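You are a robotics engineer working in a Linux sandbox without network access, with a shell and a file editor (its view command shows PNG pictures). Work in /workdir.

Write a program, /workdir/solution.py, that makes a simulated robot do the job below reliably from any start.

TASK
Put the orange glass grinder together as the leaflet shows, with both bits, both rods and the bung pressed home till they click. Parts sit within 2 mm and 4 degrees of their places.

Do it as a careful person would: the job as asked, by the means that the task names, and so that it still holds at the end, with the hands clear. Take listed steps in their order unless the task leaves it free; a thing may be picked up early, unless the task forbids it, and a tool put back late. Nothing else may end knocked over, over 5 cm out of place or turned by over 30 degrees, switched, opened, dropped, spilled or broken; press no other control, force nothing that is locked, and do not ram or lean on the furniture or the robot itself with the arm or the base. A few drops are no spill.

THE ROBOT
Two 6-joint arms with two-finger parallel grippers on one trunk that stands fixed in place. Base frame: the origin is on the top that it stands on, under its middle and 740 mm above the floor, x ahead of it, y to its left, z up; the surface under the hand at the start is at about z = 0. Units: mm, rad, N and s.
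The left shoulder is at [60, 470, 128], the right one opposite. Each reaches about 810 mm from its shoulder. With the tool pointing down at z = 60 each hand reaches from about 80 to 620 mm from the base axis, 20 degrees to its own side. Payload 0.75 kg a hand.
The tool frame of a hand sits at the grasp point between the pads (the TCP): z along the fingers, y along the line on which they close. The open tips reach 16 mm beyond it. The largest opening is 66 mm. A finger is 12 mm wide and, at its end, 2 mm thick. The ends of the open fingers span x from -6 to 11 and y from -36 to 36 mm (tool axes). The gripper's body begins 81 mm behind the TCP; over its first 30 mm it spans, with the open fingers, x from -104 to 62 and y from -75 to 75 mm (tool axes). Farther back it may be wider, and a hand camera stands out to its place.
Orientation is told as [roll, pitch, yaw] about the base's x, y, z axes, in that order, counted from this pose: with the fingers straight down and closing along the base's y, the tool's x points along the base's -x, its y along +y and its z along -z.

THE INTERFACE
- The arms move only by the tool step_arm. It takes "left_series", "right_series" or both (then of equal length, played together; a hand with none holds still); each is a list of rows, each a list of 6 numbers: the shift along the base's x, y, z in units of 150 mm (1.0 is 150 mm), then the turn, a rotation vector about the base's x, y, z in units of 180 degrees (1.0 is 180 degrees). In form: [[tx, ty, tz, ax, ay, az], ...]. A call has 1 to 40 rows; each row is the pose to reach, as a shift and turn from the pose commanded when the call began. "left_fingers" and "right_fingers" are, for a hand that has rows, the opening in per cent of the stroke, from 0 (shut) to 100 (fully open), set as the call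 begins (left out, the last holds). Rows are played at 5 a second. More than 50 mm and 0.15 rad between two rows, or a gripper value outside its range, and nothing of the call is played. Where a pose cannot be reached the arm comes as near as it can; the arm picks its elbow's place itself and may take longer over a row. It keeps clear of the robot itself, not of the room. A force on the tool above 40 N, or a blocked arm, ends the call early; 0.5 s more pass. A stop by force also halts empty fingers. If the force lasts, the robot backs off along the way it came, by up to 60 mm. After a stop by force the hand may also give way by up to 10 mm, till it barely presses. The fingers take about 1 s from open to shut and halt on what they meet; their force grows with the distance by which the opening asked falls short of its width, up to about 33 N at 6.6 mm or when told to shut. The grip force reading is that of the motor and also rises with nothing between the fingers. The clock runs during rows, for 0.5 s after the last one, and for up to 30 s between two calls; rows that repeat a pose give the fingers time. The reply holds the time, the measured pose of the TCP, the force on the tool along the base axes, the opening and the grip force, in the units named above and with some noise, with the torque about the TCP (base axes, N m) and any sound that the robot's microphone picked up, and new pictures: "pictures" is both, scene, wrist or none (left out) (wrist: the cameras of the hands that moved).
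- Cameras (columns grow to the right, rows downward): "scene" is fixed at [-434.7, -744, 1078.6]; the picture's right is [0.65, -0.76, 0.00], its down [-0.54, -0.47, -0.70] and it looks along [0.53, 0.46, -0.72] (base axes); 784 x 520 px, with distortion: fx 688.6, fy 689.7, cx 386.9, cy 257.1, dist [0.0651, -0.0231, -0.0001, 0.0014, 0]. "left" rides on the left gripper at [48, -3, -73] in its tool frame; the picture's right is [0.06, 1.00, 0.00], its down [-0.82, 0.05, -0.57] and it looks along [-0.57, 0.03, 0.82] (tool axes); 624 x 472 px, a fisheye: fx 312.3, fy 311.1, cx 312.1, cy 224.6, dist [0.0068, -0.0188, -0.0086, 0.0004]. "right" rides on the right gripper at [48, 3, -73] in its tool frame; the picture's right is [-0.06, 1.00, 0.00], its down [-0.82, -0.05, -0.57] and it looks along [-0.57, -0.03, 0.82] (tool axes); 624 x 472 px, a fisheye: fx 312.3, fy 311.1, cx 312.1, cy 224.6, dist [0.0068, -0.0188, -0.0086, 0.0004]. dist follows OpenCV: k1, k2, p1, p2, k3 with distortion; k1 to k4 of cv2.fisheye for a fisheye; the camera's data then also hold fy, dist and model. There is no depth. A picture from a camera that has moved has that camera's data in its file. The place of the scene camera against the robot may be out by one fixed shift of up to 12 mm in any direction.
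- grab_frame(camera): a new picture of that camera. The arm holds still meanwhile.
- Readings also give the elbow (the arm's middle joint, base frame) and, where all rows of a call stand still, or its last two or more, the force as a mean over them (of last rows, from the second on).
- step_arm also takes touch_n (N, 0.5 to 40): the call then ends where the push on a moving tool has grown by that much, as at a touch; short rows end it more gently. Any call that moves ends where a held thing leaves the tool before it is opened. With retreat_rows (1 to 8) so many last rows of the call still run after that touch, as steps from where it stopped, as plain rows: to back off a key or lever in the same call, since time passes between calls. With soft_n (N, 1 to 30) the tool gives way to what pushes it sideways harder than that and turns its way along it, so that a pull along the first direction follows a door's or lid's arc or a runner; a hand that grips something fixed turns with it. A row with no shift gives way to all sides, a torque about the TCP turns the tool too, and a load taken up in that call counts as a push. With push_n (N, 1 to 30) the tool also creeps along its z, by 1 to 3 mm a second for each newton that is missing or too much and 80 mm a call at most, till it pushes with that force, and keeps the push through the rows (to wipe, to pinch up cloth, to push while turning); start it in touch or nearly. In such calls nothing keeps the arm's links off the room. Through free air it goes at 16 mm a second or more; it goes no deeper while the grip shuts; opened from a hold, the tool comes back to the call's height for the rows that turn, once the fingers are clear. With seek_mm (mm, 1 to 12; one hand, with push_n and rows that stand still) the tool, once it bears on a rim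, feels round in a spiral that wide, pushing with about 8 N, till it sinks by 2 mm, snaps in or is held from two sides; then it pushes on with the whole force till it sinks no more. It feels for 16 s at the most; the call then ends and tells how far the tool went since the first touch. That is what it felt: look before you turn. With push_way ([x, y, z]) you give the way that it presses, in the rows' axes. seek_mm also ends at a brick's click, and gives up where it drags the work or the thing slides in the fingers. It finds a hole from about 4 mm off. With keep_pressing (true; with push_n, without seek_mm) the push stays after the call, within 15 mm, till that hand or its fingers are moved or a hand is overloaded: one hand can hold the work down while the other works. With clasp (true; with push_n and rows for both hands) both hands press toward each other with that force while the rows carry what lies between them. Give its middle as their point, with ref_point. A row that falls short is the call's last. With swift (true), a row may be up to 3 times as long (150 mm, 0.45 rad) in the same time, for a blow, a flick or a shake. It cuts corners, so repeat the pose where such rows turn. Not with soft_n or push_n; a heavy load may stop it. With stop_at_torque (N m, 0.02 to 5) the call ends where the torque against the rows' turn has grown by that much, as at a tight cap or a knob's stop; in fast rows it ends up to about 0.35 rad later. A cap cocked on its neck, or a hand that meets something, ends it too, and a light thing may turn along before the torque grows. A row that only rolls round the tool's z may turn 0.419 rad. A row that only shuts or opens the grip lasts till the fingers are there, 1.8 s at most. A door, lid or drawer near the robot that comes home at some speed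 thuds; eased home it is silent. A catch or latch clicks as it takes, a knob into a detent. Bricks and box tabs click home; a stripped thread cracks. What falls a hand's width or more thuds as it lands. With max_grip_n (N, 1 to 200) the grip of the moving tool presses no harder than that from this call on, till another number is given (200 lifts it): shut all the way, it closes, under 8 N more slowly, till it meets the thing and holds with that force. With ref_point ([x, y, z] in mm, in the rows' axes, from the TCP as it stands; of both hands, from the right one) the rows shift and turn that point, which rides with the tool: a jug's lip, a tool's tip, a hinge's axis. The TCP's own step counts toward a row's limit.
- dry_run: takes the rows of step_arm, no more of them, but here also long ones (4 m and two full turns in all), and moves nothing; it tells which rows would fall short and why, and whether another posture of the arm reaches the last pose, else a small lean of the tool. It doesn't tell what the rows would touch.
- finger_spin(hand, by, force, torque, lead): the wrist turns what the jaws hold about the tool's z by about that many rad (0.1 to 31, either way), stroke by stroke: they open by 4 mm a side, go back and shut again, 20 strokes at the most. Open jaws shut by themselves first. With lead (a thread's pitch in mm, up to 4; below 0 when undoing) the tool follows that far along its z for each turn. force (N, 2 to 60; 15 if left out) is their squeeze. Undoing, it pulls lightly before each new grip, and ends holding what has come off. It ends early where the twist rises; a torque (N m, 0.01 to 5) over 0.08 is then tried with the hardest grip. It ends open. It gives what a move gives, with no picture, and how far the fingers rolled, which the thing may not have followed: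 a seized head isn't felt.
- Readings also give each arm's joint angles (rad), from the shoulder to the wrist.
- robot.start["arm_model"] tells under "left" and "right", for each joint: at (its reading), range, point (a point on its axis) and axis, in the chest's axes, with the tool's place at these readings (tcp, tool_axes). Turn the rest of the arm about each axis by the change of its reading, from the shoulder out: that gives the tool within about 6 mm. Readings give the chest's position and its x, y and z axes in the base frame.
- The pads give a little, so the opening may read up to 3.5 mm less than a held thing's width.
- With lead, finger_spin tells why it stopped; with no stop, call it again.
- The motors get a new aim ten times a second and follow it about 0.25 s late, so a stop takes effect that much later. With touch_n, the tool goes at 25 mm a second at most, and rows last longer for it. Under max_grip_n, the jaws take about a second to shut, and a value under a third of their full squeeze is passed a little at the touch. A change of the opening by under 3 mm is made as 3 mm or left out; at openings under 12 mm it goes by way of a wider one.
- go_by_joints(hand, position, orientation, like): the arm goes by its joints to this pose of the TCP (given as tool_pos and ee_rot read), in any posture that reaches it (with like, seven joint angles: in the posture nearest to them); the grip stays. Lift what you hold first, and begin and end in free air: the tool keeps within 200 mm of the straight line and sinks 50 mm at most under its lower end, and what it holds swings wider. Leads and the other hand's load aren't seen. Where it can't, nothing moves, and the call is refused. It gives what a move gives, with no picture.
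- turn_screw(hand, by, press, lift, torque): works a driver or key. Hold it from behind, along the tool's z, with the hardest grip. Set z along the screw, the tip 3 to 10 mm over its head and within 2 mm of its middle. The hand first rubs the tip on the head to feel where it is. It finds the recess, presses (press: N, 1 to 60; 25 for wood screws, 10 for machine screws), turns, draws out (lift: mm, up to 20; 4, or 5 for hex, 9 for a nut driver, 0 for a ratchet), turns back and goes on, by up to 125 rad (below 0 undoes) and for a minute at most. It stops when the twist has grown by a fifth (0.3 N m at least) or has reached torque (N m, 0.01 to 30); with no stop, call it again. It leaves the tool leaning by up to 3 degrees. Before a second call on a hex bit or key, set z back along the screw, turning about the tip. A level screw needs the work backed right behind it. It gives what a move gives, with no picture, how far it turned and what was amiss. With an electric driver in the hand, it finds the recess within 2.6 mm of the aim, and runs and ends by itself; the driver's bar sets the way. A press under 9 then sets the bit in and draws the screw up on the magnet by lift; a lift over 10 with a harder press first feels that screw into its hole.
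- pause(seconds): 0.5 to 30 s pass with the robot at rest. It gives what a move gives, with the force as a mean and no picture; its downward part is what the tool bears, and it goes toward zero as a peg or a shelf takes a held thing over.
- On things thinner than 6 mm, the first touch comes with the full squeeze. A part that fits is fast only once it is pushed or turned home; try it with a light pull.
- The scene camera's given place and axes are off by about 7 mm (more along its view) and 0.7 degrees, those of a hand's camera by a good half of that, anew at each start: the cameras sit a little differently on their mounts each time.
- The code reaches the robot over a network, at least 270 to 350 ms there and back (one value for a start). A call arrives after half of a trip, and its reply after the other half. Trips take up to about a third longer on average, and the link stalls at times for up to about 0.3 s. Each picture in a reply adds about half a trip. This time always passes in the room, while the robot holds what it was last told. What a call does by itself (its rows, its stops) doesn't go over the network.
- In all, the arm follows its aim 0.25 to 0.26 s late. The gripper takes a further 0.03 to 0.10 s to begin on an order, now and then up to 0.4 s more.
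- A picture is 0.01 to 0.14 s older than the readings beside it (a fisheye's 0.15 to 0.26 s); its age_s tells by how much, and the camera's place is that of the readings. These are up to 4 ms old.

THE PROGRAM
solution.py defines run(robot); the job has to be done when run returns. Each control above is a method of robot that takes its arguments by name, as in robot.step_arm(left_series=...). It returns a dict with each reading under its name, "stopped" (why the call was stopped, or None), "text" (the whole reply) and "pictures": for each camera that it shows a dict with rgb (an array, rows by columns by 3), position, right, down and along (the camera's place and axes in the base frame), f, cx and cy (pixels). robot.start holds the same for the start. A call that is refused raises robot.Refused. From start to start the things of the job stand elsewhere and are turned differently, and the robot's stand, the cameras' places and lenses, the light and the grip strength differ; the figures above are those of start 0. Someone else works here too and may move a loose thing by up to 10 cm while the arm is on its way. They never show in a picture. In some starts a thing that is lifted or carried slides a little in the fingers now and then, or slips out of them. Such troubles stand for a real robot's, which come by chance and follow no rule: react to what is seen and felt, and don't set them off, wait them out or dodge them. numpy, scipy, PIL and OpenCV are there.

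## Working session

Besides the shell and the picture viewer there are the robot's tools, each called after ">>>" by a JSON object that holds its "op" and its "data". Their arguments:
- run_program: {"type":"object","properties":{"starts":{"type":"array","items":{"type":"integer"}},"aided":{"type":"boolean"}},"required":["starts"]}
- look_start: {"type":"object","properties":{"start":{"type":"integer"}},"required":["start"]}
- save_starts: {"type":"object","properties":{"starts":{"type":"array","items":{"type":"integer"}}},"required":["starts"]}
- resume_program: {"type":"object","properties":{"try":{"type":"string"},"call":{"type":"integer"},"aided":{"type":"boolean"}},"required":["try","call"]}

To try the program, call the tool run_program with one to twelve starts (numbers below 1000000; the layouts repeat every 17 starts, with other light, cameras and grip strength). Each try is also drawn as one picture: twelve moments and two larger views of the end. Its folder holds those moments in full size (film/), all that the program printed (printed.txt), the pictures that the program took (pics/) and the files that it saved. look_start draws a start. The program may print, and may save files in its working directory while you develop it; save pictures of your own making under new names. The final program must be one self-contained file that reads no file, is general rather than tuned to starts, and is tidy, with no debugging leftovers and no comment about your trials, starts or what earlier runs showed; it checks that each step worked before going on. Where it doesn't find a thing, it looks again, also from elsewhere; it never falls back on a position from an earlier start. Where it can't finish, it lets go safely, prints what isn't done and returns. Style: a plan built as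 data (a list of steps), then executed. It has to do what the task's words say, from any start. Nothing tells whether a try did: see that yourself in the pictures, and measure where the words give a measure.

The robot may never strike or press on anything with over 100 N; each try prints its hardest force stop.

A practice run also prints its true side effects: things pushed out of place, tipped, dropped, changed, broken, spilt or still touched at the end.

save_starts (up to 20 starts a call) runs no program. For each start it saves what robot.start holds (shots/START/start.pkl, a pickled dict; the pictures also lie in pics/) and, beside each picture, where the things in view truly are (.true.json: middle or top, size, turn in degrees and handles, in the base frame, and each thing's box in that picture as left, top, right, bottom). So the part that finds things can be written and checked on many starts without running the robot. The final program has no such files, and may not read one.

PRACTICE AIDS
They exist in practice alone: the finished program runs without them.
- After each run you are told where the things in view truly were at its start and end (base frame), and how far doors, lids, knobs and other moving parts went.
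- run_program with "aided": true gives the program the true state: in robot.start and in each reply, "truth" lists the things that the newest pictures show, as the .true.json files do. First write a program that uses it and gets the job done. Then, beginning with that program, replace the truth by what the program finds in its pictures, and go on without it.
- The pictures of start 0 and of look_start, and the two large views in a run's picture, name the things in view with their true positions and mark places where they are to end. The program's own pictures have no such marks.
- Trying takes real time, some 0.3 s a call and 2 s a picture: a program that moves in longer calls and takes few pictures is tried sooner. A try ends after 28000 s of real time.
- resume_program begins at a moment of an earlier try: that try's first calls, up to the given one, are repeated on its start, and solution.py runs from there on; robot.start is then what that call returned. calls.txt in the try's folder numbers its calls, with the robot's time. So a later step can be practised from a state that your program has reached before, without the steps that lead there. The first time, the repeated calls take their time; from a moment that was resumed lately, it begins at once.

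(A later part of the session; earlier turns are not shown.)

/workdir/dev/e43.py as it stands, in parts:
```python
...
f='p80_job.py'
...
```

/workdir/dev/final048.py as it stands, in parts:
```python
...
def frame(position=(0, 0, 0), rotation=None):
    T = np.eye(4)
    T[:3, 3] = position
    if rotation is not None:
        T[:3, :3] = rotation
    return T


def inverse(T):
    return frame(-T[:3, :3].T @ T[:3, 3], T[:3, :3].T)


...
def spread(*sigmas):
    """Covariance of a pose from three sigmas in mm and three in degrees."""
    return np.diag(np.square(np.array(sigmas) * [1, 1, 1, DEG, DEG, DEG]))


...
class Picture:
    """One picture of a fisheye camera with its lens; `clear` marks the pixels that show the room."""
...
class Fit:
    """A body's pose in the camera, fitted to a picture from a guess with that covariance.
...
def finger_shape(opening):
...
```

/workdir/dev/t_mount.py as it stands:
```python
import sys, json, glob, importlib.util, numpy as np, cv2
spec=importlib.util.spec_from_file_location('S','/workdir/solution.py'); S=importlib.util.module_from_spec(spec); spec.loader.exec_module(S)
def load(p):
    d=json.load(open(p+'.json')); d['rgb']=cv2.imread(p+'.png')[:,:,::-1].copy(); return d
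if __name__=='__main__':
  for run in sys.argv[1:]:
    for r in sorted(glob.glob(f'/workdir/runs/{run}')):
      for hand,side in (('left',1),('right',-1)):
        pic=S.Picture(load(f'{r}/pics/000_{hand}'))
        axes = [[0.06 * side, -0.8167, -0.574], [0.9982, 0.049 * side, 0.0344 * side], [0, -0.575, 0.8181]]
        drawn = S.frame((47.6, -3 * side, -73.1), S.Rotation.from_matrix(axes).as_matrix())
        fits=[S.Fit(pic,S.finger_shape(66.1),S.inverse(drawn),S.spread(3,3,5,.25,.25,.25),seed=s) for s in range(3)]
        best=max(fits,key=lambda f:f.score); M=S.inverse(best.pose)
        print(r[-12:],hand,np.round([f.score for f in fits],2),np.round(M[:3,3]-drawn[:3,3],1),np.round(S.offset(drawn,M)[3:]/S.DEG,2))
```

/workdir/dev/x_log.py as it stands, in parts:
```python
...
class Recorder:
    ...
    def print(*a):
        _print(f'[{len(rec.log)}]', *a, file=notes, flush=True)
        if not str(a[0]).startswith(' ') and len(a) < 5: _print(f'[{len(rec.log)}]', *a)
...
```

View /tmp/a.png

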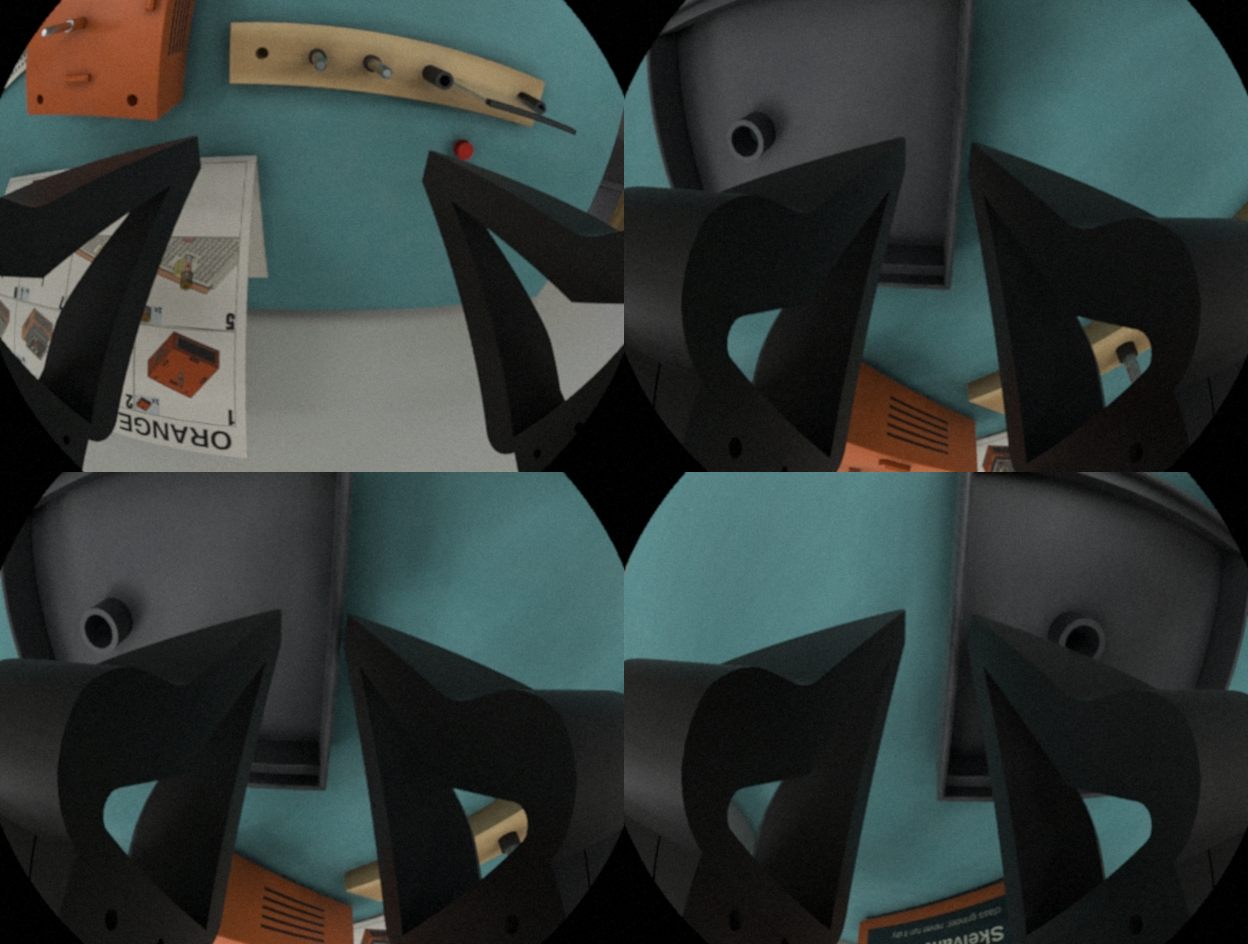

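```bash
cd /workdir/dev; cat p20_picture.py; cat p55_view.py
```

```text
# ------------------------------------------------------------------ pictures

class Picture:
    """One picture of a fisheye camera with its lens; `clear` marks the pixels that show the room."""

    def __init__(self, data, gain=1.0):
        self.rgb, self.maps = (np.asarray(data["rgb"]) * np.float32(gain)).astype(np.float32), {}
        self.focal, self.centre = np.array([data["f"], data["fy"]]), np.array([data["cx"], data["cy"]])
        self.dist, self.up = data["dist"], np.array([data[axis][2] for axis in ("right", "down", "along")])
        v, u = np.indices(self.rgb.shape[:2])
        in_lens = np.hypot(u - self.centre[0], v - self.centre[1]) < 0.98 * self.focal[0]
        self.clear = np.pad(in_lens[3:-3, 3:-3], 3).astype(np.uint8)

    def bend(self, t):
        k, s = self.dist, t * t
        return t * (1 + s * (k[0] + s * (k[1] + s * (k[2] + s * k[3]))))

    def project(self, P):
        r = np.maximum(np.hypot(P[..., 0], P[..., 1]), 1e-9)
        return P[..., :2] * (self.bend(np.minimum(np.arctan2(r, P[..., 2]), 1.5)) / r)[..., None] * self.focal + self.centre

    def rays(self, pixels):
        m = (np.asarray(pixels, float) - self.centre) / self.focal
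        r = np.maximum(np.linalg.norm(m, axis=-1, keepdims=True), 1e-9)
        t = np.minimum(r, 1.4)
        for _ in range(6):
            t = np.minimum(t + r - self.bend(t), 1.5)
        return np.concatenate([m / r * np.sin(t), np.cos(t)], -1)

    def lit(self, colours, normals):
        """The colours that faces with these normals show: brass looks olive unless it faces up."""
        return np.where((colours == NAMES.index("olive")) & (normals @ self.up > 0.6), NAMES.index("brass"), colours)

    def cells(self, pixels):
        return tuple(np.clip(pixels[..., 1 - k] + 0.5, 0, self.clear.shape[k] - 1).astype(int) for k in (0, 1))

    def shows(self, pixels):
        return self.clear[self.cells(pixels)] > 0

    def likeness(self, colour):
        """How much each pixel looks like that colour, from 0 to 1."""
        if colour not in self.maps:
            *rgb, darkest, lightest, play = COLOURS[colour]
            seen = cv2.GaussianBlur(self.rgb, (3, 3), 0.7)
            level = np.clip(seen @ np.ones(3, np.float32) / sum(rgb), darkest, lightest)
            miss = np.log((seen + DARK) / (level[..., None] * np.float32(rgb) + DARK))
            redder, yellower = 1 / 0.15 / play, 1 / 0.2 / play
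            weigh = np.float32([[redder, 0, 2], [-redder, yellower, 2], [0, -yellower, 2]])
            miss = np.square(miss @ weigh) @ np.ones(3, np.float32)
            self.maps[colour] = 1 / (1 + miss ** 2)
        return self.maps[colour]

    def colours(self, pixels):
        pixels = pixels.astype(np.float32)
        return cv2.remap(self.rgb, pixels[..., 0], pixels[..., 1], cv2.INTER_CUBIC, borderMode=cv2.BORDER_REPLICATE)


class Outline:
    """The edges of a body that a picture should show, and the edges found near them.

    Steel may show with any contrast, and hardly at all where it mirrors the table that it lies on.
    Away from the bare table, a crease or any shiny face may show with any contrast; in a hand,
    either side of an edge may lie in shadow.
    """

    WEIGH = np.eye(3) - 0.4 / 3

    def __init__(self, picture, shape, T, others, parent):
        self.picture = picture
        points, tangents, inward, trust = shape.samples(inverse(T)[:3, 3])
        P = apply(T, points)
        pixels = picture.project(P)
        along = (picture.project(P + 0.1 * tangents @ T[:3, :3].T) - pixels) / 0.1
        normals = unit(along) @ np.array([[0, 1], [-1, 0]])
        index = np.flatnonzero((trust > 0) & picture.shows(pixels))
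        bodies = [(shape, T)] + others
        depth = cast_all(bodies, unit(P[index]), 0.2)[0]
        index = index[depth > np.linalg.norm(P[index], axis=1) - 0.3]
        sides = []
        for sign in (-1, 1):
            t, normal, colour = cast_all(bodies, picture.rays(pixels[index] + sign * 1.3 * normals[index]))
            shade = np.where(np.isinf(t), 0, np.log(0.6 + 0.4 * np.clip(normal @ picture.up, -0.3, 1)))
            sides.append((np.minimum(t, 1e4), TONES[picture.lit(colour, normal)] + shade[:, None], colour))
        change = sides[1][1] - sides[0][1]
        into = picture.project(P[index] + inward[index] @ T[:3, :3].T) - pixels[index]
        into = np.sum(into * normals[index], 1)
        printed = np.any(inward[index] != 0, axis=1)
        change[printed] = np.outer(np.sign(into[printed]), TONES[NAMES.index("grey")] - TONES[NAMES.index("white")])
        change = change @ self.WEIGH
        size = np.linalg.norm(change, axis=1)
        apart = np.abs(sides[1][0] - sides[0][0]) > 0.03 * sides[0][0]
        keep = np.where(printed, np.abs(into) > 0.6, (size > 0.08) | apart)
        self.index = index = index[keep]
        self.points, self.normals, self.pixels = points[index], normals[index], pixels[index]
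        shadows = np.outer(~printed, (0, -0.35, 0.35) if parent in HANDS else (0,))
        self.ways = unit(change[:, None] + shadows[..., None])[keep] * (size[keep] > 0.08)[:, None, None]
        self.size = size[keep]
        shiny = np.isin([sides[0][2], sides[1][2]], [NAMES.index(c) for c in (SHINY if parent else ["steel"])]).any(0)
        unsure = shiny | (sides[0][2] == sides[1][2]) & ~printed & (parent is not None)
        self.least = np.where((unsure | (size <= 0.08))[keep], 0.6, 0.25)[:, None]
        length = np.linalg.norm(along[index], axis=1) * min(shape.pitch, 3.0)
        mirrored = (shiny & (np.minimum(sides[0][2], sides[1][2]) == NAMES.index("table")))[keep] & (parent is None)
        self.weight = trust[index] * np.minimum(1, length / 4) * np.clip(self.size / 0.4, 0.3, 1)
        self.weight[mirrored] *= 0.4
        self.slopes = self.derivative(T)

    def derivative(self, T):
        """Pixels that each point moves across its edge for a nudge of the body."""
        P = apply(T, self.points)
        moves = [self.picture.project(P + 0.05 * T[:3, k]) - self.picture.project(P - 0.05 * T[:3, k]) for k in range(3)]
        shift = np.stack([np.sum(m * self.normals, 1) for m in moves], 1) / 0.1
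        return np.c_[shift, np.cross(self.points, shift)]

    def search(self, reach, count=4):
        """Keeps the best edges within reach pixels of each point: their offsets and strengths."""
        steps = np.arange(-np.ceil(reach) - 3, np.ceil(reach) + 3.1, 0.5)
        spots = self.pixels[:, None] + steps[:, None] * self.normals[:, None]
        along = (self.normals @ np.array([[0, -1], [1, 0]]))[:, None]
        profile = sum(self.picture.colours(spots + k * along) for k in (-1.1, 0, 1.1)) / 3
        slope = gaussian_filter1d(profile, 1.3, axis=1, order=1) * 2
        level = np.maximum(gaussian_filter1d(profile, 4, axis=1), 0) + DARK
        relative = (slope / level) @ self.WEIGH
        signed = np.einsum("nsc,nkc->nsk", relative, self.ways).max(2)
        whole = np.linalg.norm(relative, axis=2)
        strength = np.maximum(signed, 0) / np.maximum(whole, 1e-6)
        strength = self.least + (1 - self.least) * strength ** 2
        strength *= whole ** 2 / (whole ** 2 + (0.025 + 0.04 * self.size[:, None]) ** 2)
        sharp = np.linalg.norm(gaussian_filter1d((np.maximum(profile, 0) / 100) ** 2, 1.3, axis=1, order=1), axis=2)
        a, b, c = sharp[:, :-2], sharp[:, 1:-1], sharp[:, 2:]
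        peak = (b > a) & (b >= c) & self.picture.shows(spots[:, 1:-1]) & (np.abs(steps[1:-1]) <= reach)
        where = steps[1:-1] + 0.25 * (a - c) / np.minimum(a - 2 * b + c, -1e-9)
        strength = strength[:, 1:-1] * peak
        best = np.argsort(-strength, axis=1)[:, :count]
        self.found = np.take_along_axis(where, best, 1)
        self.strength = np.take_along_axis(strength, best, 1)

    def match(self, moved, sigma):
        """For points moved by so many pixels: the gap to the best edge, and how well it agrees."""
        gaps = self.found - moved[..., None]
        merit = self.strength * np.exp(-0.5 * (gaps / sigma) ** 2)
        best = merit.argmax(-1)[..., None]
        return np.take_along_axis(gaps, best, -1)[..., 0], np.take_along_axis(merit, best, -1)[..., 0]


class Fit:
    """A body's pose in the camera, fitted to a picture from a guess with that covariance.

    `info` and `pull` are the normal equations of the picture alone, for a nudge of `pose`;
    `score` is the share of the expected edges that was found, `support` their amount, and
    `merit` that amount less something for those that are missing.
    """

    NOISE = 0.55

    def __init__(self, picture, shape, guess, covariance, others=(), parent=None, slack=None, seed=0):
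        self.pose, self.score, self.support, self.merit = guess, 0.0, 0.0, 0.0
        self.info, self.pull = np.zeros((6, 6)), np.zeros(6)
        prior = np.linalg.inv(covariance)
        for stage, sigma in enumerate((1.6, 1.1, 0.7, 0.6)):
            self.outline = o = Outline(picture, shape, self.pose, list(others), parent)
            if o.weight.sum() < 4:
                return
            d = np.zeros(6)
            if stage == 0:
                if slack:
                    covariance = np.linalg.inv(prior + o.slopes.T @ o.slopes / (len(o.slopes) * slack ** 2) * 3)
                doubt = np.sqrt(np.percentile(np.einsum("ni,ij,nj->n", o.slopes, covariance, o.slopes), 85))
                o.search(np.clip(3 * doubt, 4, 45), 4 if doubt < 4 else 7)
                d = self.explore(o, covariance, doubt, np.random.default_rng(seed))
            else:
                o.search(6 if stage == 1 else 3, 3)
            gone = offset(guess, self.pose)
            for _ in range(6):
                gap, merit = o.match(o.slopes @ d, sigma)
                weighted = o.slopes.T * (o.weight * merit / self.NOISE ** 2)
                self.info, self.pull = weighted @ o.slopes, weighted @ gap
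                step = np.linalg.solve(self.info + prior, self.pull - prior @ (gone + d))
                d, self.pull = d + step, self.pull - self.info @ step
            self.pose = nudge(self.pose, d)
        self.each = o.match(o.slopes @ d, 0.9)[1]  #D
        self.support = float(o.weight @ o.match(o.slopes @ d, 0.9)[1])
        self.score, self.merit = self.support / o.weight.sum(), self.support - 0.3 * o.weight.sum()

    @staticmethod
    def explore(o, covariance, doubt, rng):
        """The best nudge among many drawn from the covariance and then drawn closer together."""
        if doubt < 0.8:
            return np.zeros(6)
        pick = rng.permutation(len(o.weight))[:260]
        slopes, weight = o.slopes[pick], o.weight[pick] / o.weight[pick].sum()
        grid = np.arange(-60, 60.1, 0.5)
        gaps = o.found[pick, None] - grid[:, None]
        root = np.linalg.cholesky(covariance)
        draws = 1.3 * rng.standard_normal((2500 if doubt > 2.5 else 500, 6))
        draws[0] = 0
        sigma, scatter = max(1.5, 0.3 * doubt), 0.5
        for stage in range(7):
            table = np.max(o.strength[pick, None] * np.exp(-0.5 * (gaps / sigma) ** 2), axis=2)
            cells = np.clip(np.rint(draws @ (slopes @ root).T * 2 + 120), 0, 240).astype(int)
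            value = table[np.arange(len(pick)), cells] @ weight - 0.002 * np.sum(draws ** 2, 1)
            best = draws[np.argsort(-value)[:max(4, 40 >> stage // 2)]]
            draws = np.vstack([best, np.repeat(best, 800 // len(best), 0)])
            count = len(draws) - len(best)
            draws[len(best):] += scatter * rng.standard_normal((count, 6)) * rng.random((count, 1))
            sigma, scatter = max(1.1, 0.75 * sigma), 0.7 * scatter
        return root @ best[0]


class Patch:
    """Points on a body with their colours, and points just beside it that should lack these colours."""

    SPOTS = np.sin(np.random.default_rng(0).uniform(-1.9, 1.9, (420, 3)))

    def __init__(self, picture, shape, T, others=()):
        self.picture, self.pose = picture, T
        low, high = shape.bounds
        rim = np.clip(0.05 * max(high - low), 2.5, 12)
        rays = unit(apply(T, (low + high) / 2 + self.SPOTS * ((high - low) / 2 + rim)))
        depth, normal, colour = cast_all([(shape, T)], rays)
        beside, colour = np.isinf(depth), picture.lit(colour, normal)
        depth = np.where(beside, cast_all([(shape, T)], rays, -rim)[0], depth)
        behind, _, backdrop = cast_all(others, rays)
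        self.own = [NAMES[i] for i in np.unique(colour[~beside]) if np.mean(colour[~beside] == i) > 0.12]
        keep = np.isfinite(depth) & (depth < behind + rim * beside)
        keep &= ~beside | ~np.isin(backdrop, [NAMES.index(c) for c in self.own])
        self.share = np.sum(keep & ~beside) / max(1, np.sum(~beside))
        self.points = apply(inverse(T), rays[keep] * depth[keep, None])
        self.colour = np.where(beside, -1, colour)[keep]
        self.colour[(self.points[:, 2] > 130) & beside[keep]] = -2
        self.greyish = np.isin(backdrop[keep], [NAMES.index(c) for c in ("white", "black", "steel", "hole")])

    def judge(self, nudges):
        """For each nudge: its merit, how well the colours agree, and the share of the body in view."""
        R = self.pose[:3, :3] @ Rotation.from_rotvec(nudges[:, 3:]).as_matrix()
        P = self.points @ R.transpose(0, 2, 1) + apply(self.pose, nudges[:, :3])[:, None]
        v, u = self.picture.cells(self.picture.project(P.astype(np.float32)))
        shown, fits = self.picture.clear[v, u], np.zeros(u.shape)
        inside, beside = self.colour >= 0, self.colour == -1
        for i in np.unique(self.colour[inside]):
            fits[:, self.colour == i] = self.picture.likeness(NAMES[i])[v[:, self.colour == i], u[:, self.colour == i]]
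        for colour in self.own:
            telling = beside & ~self.greyish if colour == "grit" else beside
            fits[:, telling] = np.maximum(fits[:, telling], self.picture.likeness(colour)[v[:, telling], u[:, telling]])
        good, bad = (fits * shown) @ inside, (fits * shown) @ beside
        merit = (good - 0.45 * (shown @ inside.astype(float))) / (1 + inside.sum()) - 0.5 * bad / (1 + beside.sum())
        agreement = good / (1 + shown @ inside.astype(float)) * (1 - bad / (1 + shown @ beside.astype(float)))
        return merit, agreement, self.share * (shown @ inside.astype(float)) / (1 + inside.sum())

    def rate(self):
        return [float(v[0]) for v in self.judge(np.zeros((1, 6)))]

    def search(self, covariance, rounds=6):
        """The pose of most merit among many drawn from the covariance and then drawn closer together."""
        rng, root = np.random.default_rng(0), np.linalg.cholesky(covariance)
        draws, scatter = 1.3 * rng.standard_normal((300, 6)), 0.6
        draws[0] = 0
        for _ in range(rounds):
            value = self.judge(draws @ root.T)[0] - 0.002 * np.sum(draws ** 2, 1)
            best = draws[np.argsort(-value)[:6]]
            strays = scatter * rng.standard_normal((108, 6)) * rng.random((108, 1))
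            draws = np.vstack([best, np.repeat(best, 18, 0) + strays])
< truncated lines 264-306 >
... and self.score > 0.38 and self.agreement > 0.4 and self.worth > 0.24
        enough = 0.34 if parent in HANDS else 0.44 if parent and reach < 20 else 0.52
        self.good |= not vague and self.support > 10 and self.score > enough


class View:
    """A picture of a hand's camera, held against the belief."""

    def __init__(self, belief, hand, picture):
        self.belief, self.hand, self.picture, self.camera = belief, hand, picture, hand + " camera"
        self.seen, self.hints = [], []

    def bodies(self, but=()):
        """The known things, as the camera should see them."""
        b = self.belief
        things = [(KINDS[name].shape, b.where(name, self.camera)) for name in b.things() if name not in but]
        return things + [(FIXED, inverse(b.where(self.camera)))]

    def shows(self, name):
        """The share of the thing that should be in view."""
        return Patch(self.picture, KINDS[name].shape, self.belief.where(name, self.camera), self.bodies([name])).rate()[2]

    def sight(self, name, slack=0, start=np.zeros(6)):
        b = self.belief
        T, covariance = nudge(b.where(name, self.camera), start), b.doubt(name, self.camera) + self.blur(name) + slack
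        return Sight(self, KINDS[name].shape, T, covariance, self.bodies([name]), b.parent[name])

    def blur(self, name):
        """What a fit is off by, beyond its own noise."""
        kind = KINDS[name]
        far = np.linalg.norm(apply(self.belief.where(name, self.camera), kind.middle)) / 100
        mm, degrees = 0.05 + 0.08 * far, 0.05 + 5 * far / kind.size.max()
        return spread(mm, mm, mm, degrees, degrees, degrees)

    def learn(self, name, sight, limit=60):
        """Takes a sight into the belief, unless it is poor or at odds with it."""
        if not sight.good:
            return False
        measured = (name, self.camera, sight.fit.pose, sight.fit.info, sight.fit.pull, self.blur(name))
        sight.surprise = self.belief.surprise(*measured)
        if sight.surprise < limit:
            self.belief.observe(*measured)
            self.belief.scores[name] = max(sight.score, self.belief.scores.get(name, 0))
        return sight.surprise < limit

    def floors(self, ray, but):
        """The heights of the flat tops on which a small thing on that ray could stand."""
        eye = self.belief.where(self.camera)
        way, heights = eye[:3, :3] @ ray, np.arange(140, 0, -2.0)
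        tops = self.belief.tops(eye[:3, 3] + np.outer((heights - eye[2, 3]) / way[2], way), but)
        tops = tops[(heights - tops < 26) & np.logical_and.accumulate(heights > tops)]
        return [floor for floor in (0, STAND_TOP, TOP, TOP + LEDGE + PLATE) if np.sum(np.abs(tops - floor) < 5) > 2]

    def blobs(self, kind, but):
        """Rays to spots of the thing's colours that nothing known accounts for, with the heights of the tops under them."""
        picture, eye = self.picture, self.belief.where(self.camera)
        mask = (np.max([picture.likeness(c) for c in kind.colours], 0) > 0.5) & (picture.clear > 0)
        v, u = (2 * i for i in np.nonzero(mask[::2, ::2]))
        rays = picture.rays(np.c_[u, v])
        down = rays @ eye[:3, :3].T
        ground = eye[:3, 3] - down * (eye[2, 3] / np.minimum(down[:, 2:], -1e-3))
        colour, inner = (cast_all(self.bodies(but), rays, shrink)[2] for shrink in (-3.0, 1.5))
        alike = [NAMES.index(c) for c in kind.colours + ["white"] * ("steel" in kind.colours)]
        keep = (np.abs(ground[:, :2] - (300, 0)) < (480, 700)).all(1) & ~np.isin(colour, alike)
        keep &= (colour > 0) == (inner > 0)  # along an outline, colours mix
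        if "leaflet" in self.belief.things() and "leaflet" not in but:
            keep &= np.isinf(cast_all([(KINDS["leaflet"].shape, self.belief.where("leaflet", self.camera))], rays, -6.0)[0])
        mask = np.zeros((mask.shape[0] // 2 + 1, mask.shape[1] // 2 + 1), np.uint8)
        mask[v[keep] // 2, u[keep] // 2] = 1
        count, labels = cv2.connectedComponents(cv2.dilate(mask, np.ones((3, 3), np.uint8)))
        label, table, found = labels[v // 2, u // 2] * keep, picture.likeness("table")[::2, ::2] > 0.4, []
        for i in np.flatnonzero(np.bincount(label, minlength=count)[1:] > 2) + 1:
            ray = unit(rays[label == i].mean(0))
            slope = -(eye[2, :3] @ ray)
            heights = slope > 0.35 and (self.floors(ray, but) or [0] * int(kind.size.max() > 100))
            if not heights:
                continue
            area = np.sum(label == i) * (2 * (eye[2, 3] - heights[0]) / slope / picture.focal[0]) ** 2
            blob = (labels == i).astype(np.uint8)[:table.shape[0], :table.shape[1]]
            ring = (cv2.dilate(blob, np.ones((5, 5), np.uint8)) > blob) & (picture.clear[::2, ::2] > 0)
            ratio = area / np.prod(np.sort(kind.size)[1:])
            if 0.03 < ratio < 4 and (np.mean(colour[label == i] > 0) > 0.5 or table[ring].sum() > 0.3 * ring.sum()):
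                found.append((abs(np.log(ratio / 0.7)), ray, heights))
        return [blob[1:] for blob in sorted(found, key=lambda blob: blob[0])[:4]]

    def attempt(self, shape, guess, covariance, but, odds=1):
        """The sight of a shape near a guessed pose, with its rank among other guesses."""
        self.belief.place("guess", guess, None, covariance)
        T, doubt = self.belief.where("guess", self.camera), self.belief.doubt("guess", self.camera)
        sight = Sight(self, shape, T, doubt + STILL, self.bodies(but))
        sight.guess, sight.covariance = guess, covariance
        sight.rank = (sight.good, odds * sight.worth * sight.support * sight.distance)
        return sight

    def guesses(self, kind, shape, rest, ray, height, others):
        """Poses in which the thing would rest so with its colour on that ray, the likeliest first."""
        eye, rated, size = self.belief.where(self.camera), [], kind.size.max()
        same = kind.repeats if abs(rest[2, 2]) > 0.99 else 1
        for yaw in np.arange(0, 360 / same, 22.5 if size > 100 else 30) if same else [0]:
            T = frame((0, 0, height), turn(EZ * yaw * DEG)) @ rest
            middle, way = apply(T, kind.marked), eye[:3, :3] @ ray
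            T = frame(eye[:3, 3] + way * (middle[2] - eye[2, 3]) / way[2] - middle) @ T
            patch = Patch(self.picture, shape, inverse(eye) @ T, others)
            for mm in (5,) if size < 100 else (35, 10) if rest is not kind.rests[0] else ():
                if len(patch.points) > 30:
                    patch = Patch(self.picture, shape, patch.search(lying(T, mm, 10), 3), others)
            rated.append((patch.rate()[0], eye @ patch.pose))
        return [T for _, T in sorted(rated, key=lambda pair: -pair[0])]

    def examine(self, name, ray, heights, but):
        """The best sight of the thing on that ray."""
        kind, others, sights = KINDS[name], self.bodies(but), []
        load = {rider: self.belief.where(rider, name)[:3, 3] for rider in self.belief.riders(name)}
        load = ON_STAND if name == "stand" and name not in self.belief.things() else load
        shape, mm = kind.shape.loaded([(KINDS[rider].shape, shift) for rider, shift in load.items()]), 0.15 * kind.size.max()
        for rest, odds in zip(kind.rests, kind.odds):
            propped = kind.size.max() > 100 and rest is not kind.rests[0]  # what holds it up needn't be under the spot
            for height in (0, STAND_TOP / 2, STAND_TOP) if propped else heights:
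                for T in self.guesses(kind, shape, rest, ray, height, others)[:6 if kind.size.max() < 25 else 2]:
                    sights.append(self.attempt(shape, T, lying(T, mm, 14, height > 0), but, odds))
        best, tested = max(sights, key=lambda sight: sight.rank), None
        while best.fit and kind.repeats == 1 and best is not tested and len(sights) < 11:
            found, tested = level(self.belief.where(self.camera) @ best.fit.pose, best.guess), best
            for quarter in range(1, 4) if kind.size[0] / kind.size[1] < 1.2 else [2]:
                T = found @ frame(rotation=turn(EZ * quarter * np.pi / 2))
                sights.append(self.attempt(shape, T, lying(T, 0.3 * mm, 3, T[2, 3] > 1), but))
            best = max(sights, key=lambda sight: sight.rank)
        return best

    def leaflet(self):
        """Sights of the leaflet, for which each orange picture on white is taken as its view from above."""
        picture, eye = self.picture, self.belief.where(self.camera)
        paper = cv2.blur(picture.likeness("white") * picture.clear, (51, 51)) > 0.3
        printed = cv2.blur(picture.likeness("orange") * picture.clear * paper, (9, 9)) > 0.12
        _, _, boxes, _ = cv2.connectedComponentsWithStats(printed.astype(np.uint8))
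        T = frame(rotation=turn(-EZ * np.pi / 2)) @ KINDS["leaflet"].rests[0]
        panel, sights = apply(T, (102, 0, 44)), []
        for box in sorted(boxes[1:], key=lambda box: -box[2] * box[3])[:8]:
            way = eye[:3, :3] @ picture.rays(box[:2] + box[2:4] / 2)
            if min(box[2:4]) > 22 and way[2] < -0.3:
                guess = frame(eye[:3, 3] + way * (panel[2] - eye[2, 3]) / way[2] - panel) @ T
                A = riding(frame((-102, 0, -44)))
                covariance = A @ lying(T, 8, 8) @ A.T + spread(1, 1, 1, 1, 0.3, 0.3)
                sights.append(self.attempt(KINDS["leaflet"].shape, guess, covariance, ["leaflet"]))
        return [sight for sight in sights if sight.support > 16]

    def find(self, name):
        """Tells whether the thing is found anywhere in the picture. Spots that might be it are kept as hints."""
        b, kind, but = self.belief, KINDS[name], [name] + self.belief.riders(name)
        twins = [apply(b.where(n, self.camera), kind.middle) for n in b.things() if n != name and KINDS[n] is kind]
        sights = self.leaflet() if name == "leaflet" else []
        for ray, heights in [] if name == "leaflet" else self.blobs(kind, but):
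            sight = self.examine(name, ray, heights, but)
            self.hints.append((sight.worth + 0.2 * (heights == [0]), name, apply(sight.guess, kind.middle)))
            rivals = [n for n in KINDS if n != name and n not in b.seated and KINDS[n].colours is kind.colours is YELLOWS]
            if sight.good and all(self.examine(n, ray, heights, but).worth < sight.worth for n in rivals):
                if all(angle_between(apply(sight.fit.pose, kind.middle), twin) * sight.distance > 25 for twin in twins):
                    sights.append(sight)
        if b.parent.get(name, "") is None and not b.riders(name) and self.shows(name) > 0.6:
            sights.append(self.attempt(kind.shape, b.where(name), lying(b.where(name), 2, 4), but))
        sights = [s for s in sights if s.good and s.worth > 0.28 and s.score > 0.44
                  and (name == "leaflet" or s.share > 0.6 and s.distance < 620)]
        if not sights:
            return False
        best = max(sights, key=lambda sight: sight.rank)
        T = level(self.belief.where(self.camera) @ best.fit.pose, best.guess)
        for rider, shift in ON_STAND.items() if name == "stand" and name not in self.belief.things() else ():
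            self.belief.place(rider, frame(shift), name, spread(0.6, 0.6, 0.3, 1.5, 1.5, 0.5))
        self.belief.place(name, T, None, best.covariance + lying(T, 60, 30) - lying(T, 0, 0))
        if not kind.repeats:  # a round thing's own turn means nothing, so it is kept from wandering
            self.belief.observe(name, None, T, np.diag([0, 0, 0, 0, 0, 1e6]))
        return self.learn(name, best, np.inf)

    def slacks(self, name):
        """Covariances of the thing's unseen moves, small and large; in the fingers it slides down and swivels."""
        belief, parent = self.belief, self.belief.parent[name]
        if parent is None:
            return [lying(belief.where(name), 4, 4)]
        if name in belief.seated:
            return [belief.PLAY / 4]
        if parent not in HANDS:
            return [spread(1.5, 1.5, 1.5, 2, 2, 2), spread(4, 4, 4, 5, 5, 5)]
        A, down = riding(inverse(PAD) @ belief.pose[name]), np.r_[belief.where(parent)[2, :3] * (1, 0, 1), 0, 0, 0]
        return [A @ (spread(mm, 0.3, mm, 0.7, degrees, 0.7) + 16 * np.outer(down, down)) @ A.T
                for mm, degrees in ((1, 2), (2.5, 9))]

    def follow(self, name, least):
        """Learns from the thing if at least that share should be in view, and if it is about where it was.
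        A held thing that fits worse than it did is looked for more widely."""
        belief, held = self.belief, self.belief.parent[name] in HANDS
        T = belief.where(name, self.camera)
        if np.linalg.norm(T[:3, 3]) > 550 or self.shows(name) < least:
            return False
        first, slacks = self.sight(name), self.slacks(name)
        if first.score > 0.62 and not held and self.learn(name, first):
            return True
        if name == "base" and "grid" in belief.seated and self.follow("grid", 0.02):  # then the base hasn't moved
            return self.learn(name, self.sight(name), 30)
        worse = held and first.score < 0.87 * belief.scores.get(name, 0)
        for slack in slacks[1:] if worse else slacks:
            starts = [(slack, np.zeros(6))] + [(slack, start) for start in main_ways(slack) if not first.good]
            if worse:
                A = riding(inverse(PAD) @ belief.pose[name])
                starts += [(slacks[0], A[:, 4] * degrees * DEG) for degrees in range(-18, 19, 4)]
            rated = []
            for covariance, start in starts:
                sight = self.sight(name, covariance, start)
                moved = offset(T, sight.fit.pose) if sight.fit else start
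                rated.append((sight.merit - 0.4 * moved @ np.linalg.solve(slack + self.blur(name), moved), sight))
            merit, second = max(rated, key=lambda pair: pair[0])
            if merit < first.merit + 1.5 + 0.03 * first.support and self.learn(name, first, 30):
                return True
            if second.good and second.score > 0.45:
                belief.loosen(name, slack)
                return self.learn(name, second)
        return False


def main_ways(covariance):
    """The three largest moves that the covariance makes likely, either way."""
    scale = np.array([1, 1, 1, 30, 30, 30])
    sizes, ways = np.linalg.eigh(covariance * np.outer(scale, scale))
    ways = (1.5 * ways * np.sqrt(np.abs(sizes))).T[3:] / scale
    return np.vstack([ways, -ways])


def lying(T, mm, degrees, askew=False):
    """Covariance of a thing at T that may be shifted and turned on a level top."""
    A = riding(frame(rotation=T[:3, :3]))
    return A @ (spread(mm, mm, 3, 6, 6, degrees) if askew else spread(mm, mm, 0.2, 0.15, 0.15, degrees)) @ A.T


def level(T, like):
    """The pose nearest to T that rests as `like` does."""
    R = T[:3, :3] @ like[:3, :3].T
    return frame((*T[:2, 3], like[2, 3]), turn(EZ * np.arctan2(R[1, 0] - R[0, 1], R[0, 0] + R[1, 1])) @ like[:3, :3])
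```

```bash
cd /workdir/runs/048_start322; ls pics | grep png | tail -90 | tr '\n' ' '; echo; sed -n 640,770p calls.txt | awk '{printf "%s:%s:%s ", $1,$2,substr($4,1,4)}'; ls /workdir/runs | wc -l; ls /workdir/shots | wc -l
```

```text
568_left.png 583_left.png 591_left.png 593_left.png 595_left.png 597_left.png 599_left.png 601_left.png 605_left.png 607_left.png 609_left.png 611_left.png 613_left.png 621_left.png 626_left.png 628_left.png 629_left.png 631_left.png 633_left.png 641_left.png 646_left.png 648_left.png 664_left.png 670_left.png 672_left.png 674_left.png 676_left.png 682_left.png 685_left.png 687_left.png 689_left.png 691_left.png 693_left.png 695_left.png 697_left.png 700_left.png 715_left.png 719_left.png 721_left.png 736_left.png 738_left.png 740_left.png 743_left.png 745_left.png 747_left.png 749_left.png 751_left.png 753_left.png 755_left.png 757_left.png 759_left.png 763_left.png 765_left.png 767_left.png 772_right.png 774_right.png 776_right.png 778_right.png 785_right.png 789_right.png 791_right.png 793_right.png 797_right.png 799_right.png 801_right.png 805_left.png 807_left.png 809_left.png 811_left.png 818_left.png 822_left.png 824_left.png 826_left.png 830_left.png 832_left.png 834_left.png 836_left.png 838_left.png 841_left.png 843_left.png 850_left.png 857_left.png 859_left.png 860_left.png 862_left.png 864_left.png 875_left.png 879_left.png 893_left.png 897_left.png 
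640:1110.9:step 641:1111.2:grab 642:1114.8:step 643:1115.1:grab 644:1118.7:step 645:1119.0:grab 646:1122.6:step 647:1122.9:grab 648:1125.3:step 649:1126.4:step 650:1127.6:step 651:1128.8:step 652:1130.0:step 653:1131.1:step 654:1132.3:step 655:1133.5:step 656:1134.7:step 657:1136.0:step 658:1137.2:step 659:1138.4:step 660:1139.5:step 661:1140.7:step 662:1141.0:grab 663:1144.3:step 664:1145.5:step 665:1146.5:go_b 666:1146.8:grab 667:1150.8:step 668:1151.1:grab 669:1153.3:step 670:1154.5:step 671:1155.7:step 672:1156.8:step 673:1158.0:step 674:1159.2:step 675:1160.3:step 676:1161.5:step 677:1162.7:step 678:1163.9:step 679:1165.0:step 680:1166.2:step 681:1167.4:step 682:1168.6:step 683:1168.8:grab 684:1172.4:step 685:1172.7:grab 686:1176.3:step 687:1176.6:grab 688:1180.2:step 689:1180.4:grab 690:1184.1:step 691:1184.3:grab 692:1188.0:step 693:1188.2:grab 694:1191.8:step 695:1192.1:grab 696:1195.8:step 697:1196.1:grab 698:1199.7:step 699:1200.0:grab 700:1203.6:step 701:1203.8:grab 702:1207.4:step 703:1207.7:grab 704:1211.2:step 705:1211.5:grab 706:1213.2:go_b 707:1215.3:step 708:1218.7:step 709:1219.0:grab 710:1224.0:step 711:1224.3:grab 712:1228.9:step 713:1229.2:grab 714:1239.7:step 715:1242.9:step 716:1247.7:step 717:1248.0:grab 718:1253.3:step 719:1253.6:grab 720:1256.0:step 721:1256.2:grab 722:1258.8:step 723:1259.0:grab 724:1260.5:step 725:1261.7:step 726:1262.9:step 727:1264.0:step 728:1265.2:step 729:1266.4:step 730:1266.7:grab 731:1268.1:step 732:1270.7:step 733:1273.7:step 734:1273.9:grab 735:1277.4:step 736:1277.7:grab 737:1281.1:step 738:1281.3:grab 739:1282.8:go_b 740:1285.0:step 741:1288.4:step 742:1288.6:grab 743:1293.5:step 744:1293.8:grab 745:1300.2:step 746:1300.5:grab 747:1309.3:step 748:1313.9:step 749:1314.2:grab 750:1319.0:step 751:1319.3:grab 752:1321.8:step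 753:1322.0:grab 754:1324.6:step 755:1324.9:grab 756:1326.4:step 757:1327.6:step 758:1328.8:step 759:1330.0:step 760:1331.1:step 761:1332.3:step 762:1332.6:grab 763:1334.2:step 764:1336.9:step 765:1339.9:step 766:1340.2:grab 767:1343.8:step 768:1344.0:grab 769:1347.7:step 770:1348.0:grab 196
17
```

```bash
cd /workdir/dev; python - <<'E'
import cv2,numpy as np
p='/workdir/runs/048_start322/pics/'
names=['763_left','765_left','767_left','776_right','785_right','793_right','797_right','799_right','801_right','818_left','826_left','830_left']
ims=[cv2.imread(p+n+'.png') for n in names]
for im,n in zip(ims,names): cv2.putText(im,n,(5,465),0,0.7,(0,255,255),2)
cv2.imwrite('/tmp/a.png',np.vstack([np.hstack(ims[i:i+3]) for i in range(0,12,3)]))
E
```

```text
(no output)
```

View /tmp/a.png

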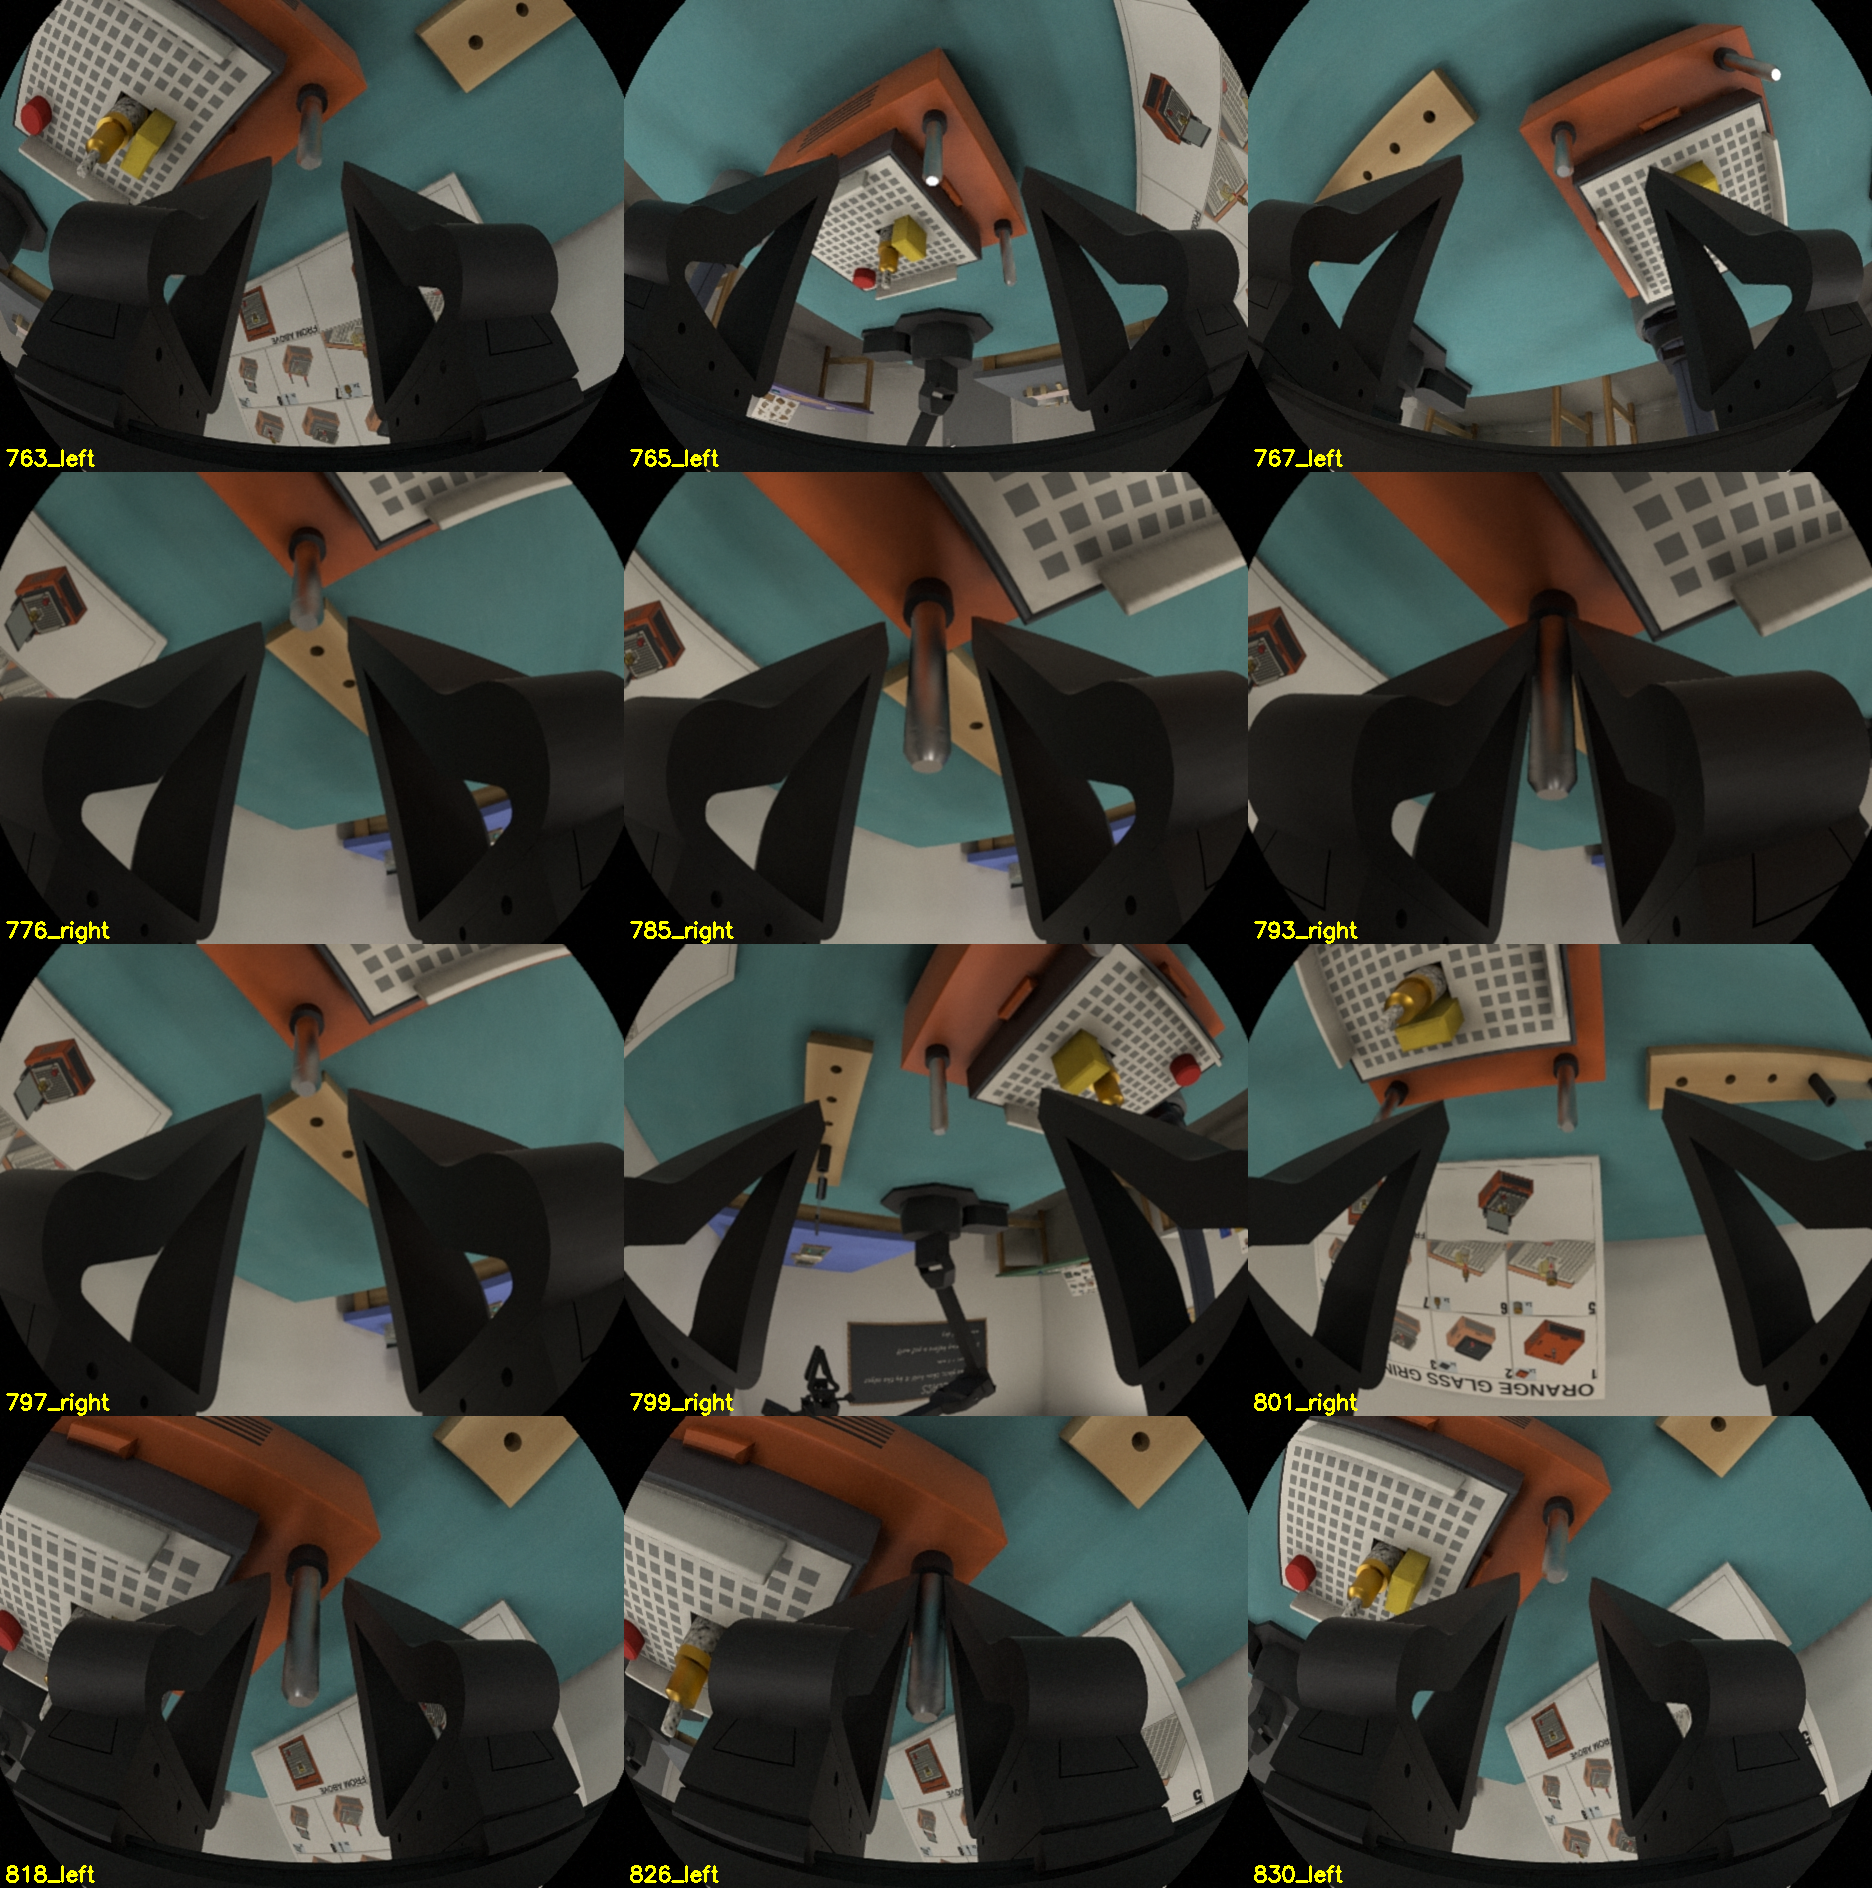

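```bash
cd /workdir/dev; export OMP_NUM_THREADS=1; cat > t_mount2.py <<'E'
from t_mount import *
import time, itertools
seen=set(); rows=[]
for r in sorted(glob.glob('/workdir/runs/*_start*'))[::-1]:
    n=r.split('start')[-1]
    if n in seen or not glob.glob(f'{r}/pics/000_left.png') : continue
    first=open(f'{r}/calls.txt').readline() if glob.glob(f'{r}/calls.txt') else ''
    seen.add(n)
    for hand,side in (('left',1),('right',-1)):
        pic=S.Picture(load(f'{r}/pics/000_{hand}'))
        axes = [[0.06 * side, -0.8167, -0.574], [0.9982, 0.049 * side, 0.0344 * side], [0, -0.575, 0.8181]]
        drawn = S.frame((47.6, -3 * side, -73.1), S.Rotation.from_matrix(axes).as_matrix())
        sh=S.finger_shape(66.1); t=time.time()
        old=[S.Fit(pic,sh,S.inverse(drawn),S.spread(3,3,5,.25,.25,.25),seed=s) for s in range(3)]
        t1=time.time()-t
        new=[S.Fit(pic,sh,S.inverse(S.frame((x,0,z))@drawn),S.spread(3,3,5,.25,.25,.25)) for x in (-8,0,8) for z in (-10,0,10)]
        t2=time.time()-t-t1
        a,b=(max(f,key=lambda f:f.score) for f in (old,new))
        A,B=(S.inverse(f.pose)[:3,3]-drawn[:3,3] for f in (a,b))
        rows.append(np.r_[a.score,b.score,sum(f.score>0.8 for f in new),A,B])
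        if a.score<0.88 or np.abs(A-B).max()>0.6 or rows[-1][2]<4: print(r[-12:],hand,np.round(rows[-1],2),round(t1,2),round(t2,2))
rows=np.array(rows); np.set_printoptions(suppress=True,precision=2)
print(len(rows)); print(rows.mean(0)); print(rows.std(0)); print(rows.min(0)); print(rows.max(0))
E
timeout 500 python t_mount2.py
```

```text
048_start320 left [  0.2    0.9    2.   -11.79   0.71  17.27 -10.95   0.58   8.11] 0.11 0.34
047_start231 left [ 0.86  0.86  6.   -5.93 -1.57  3.25 -5.93 -1.57  3.26] 0.12 0.35
043_start212 left [ 0.88  0.88  7.    0.37 -4.14  2.44  0.37 -4.13  2.43] 0.13 0.37
041_start205 left [ 0.67  0.95  3.   -8.94  3.39 14.68 -8.2   2.17 12.51] 0.12 0.34
s/040_start8 left [ 0.86  0.86  7.    1.73 -6.59  2.75  1.73 -6.6   2.76] 0.12 0.34
144
[ 0.93  0.94  6.9  -0.61  0.14 -0.26 -0.6   0.13 -0.33]
[0.07 0.02 1.17 3.7  2.28 5.02 3.67 2.27 4.81]
[  0.2    0.86   2.   -11.79  -6.59 -11.08 -10.95  -6.6  -11.1 ]
[ 0.98  0.98  9.    8.84  4.32 17.27  8.84  4.32 12.51]
```

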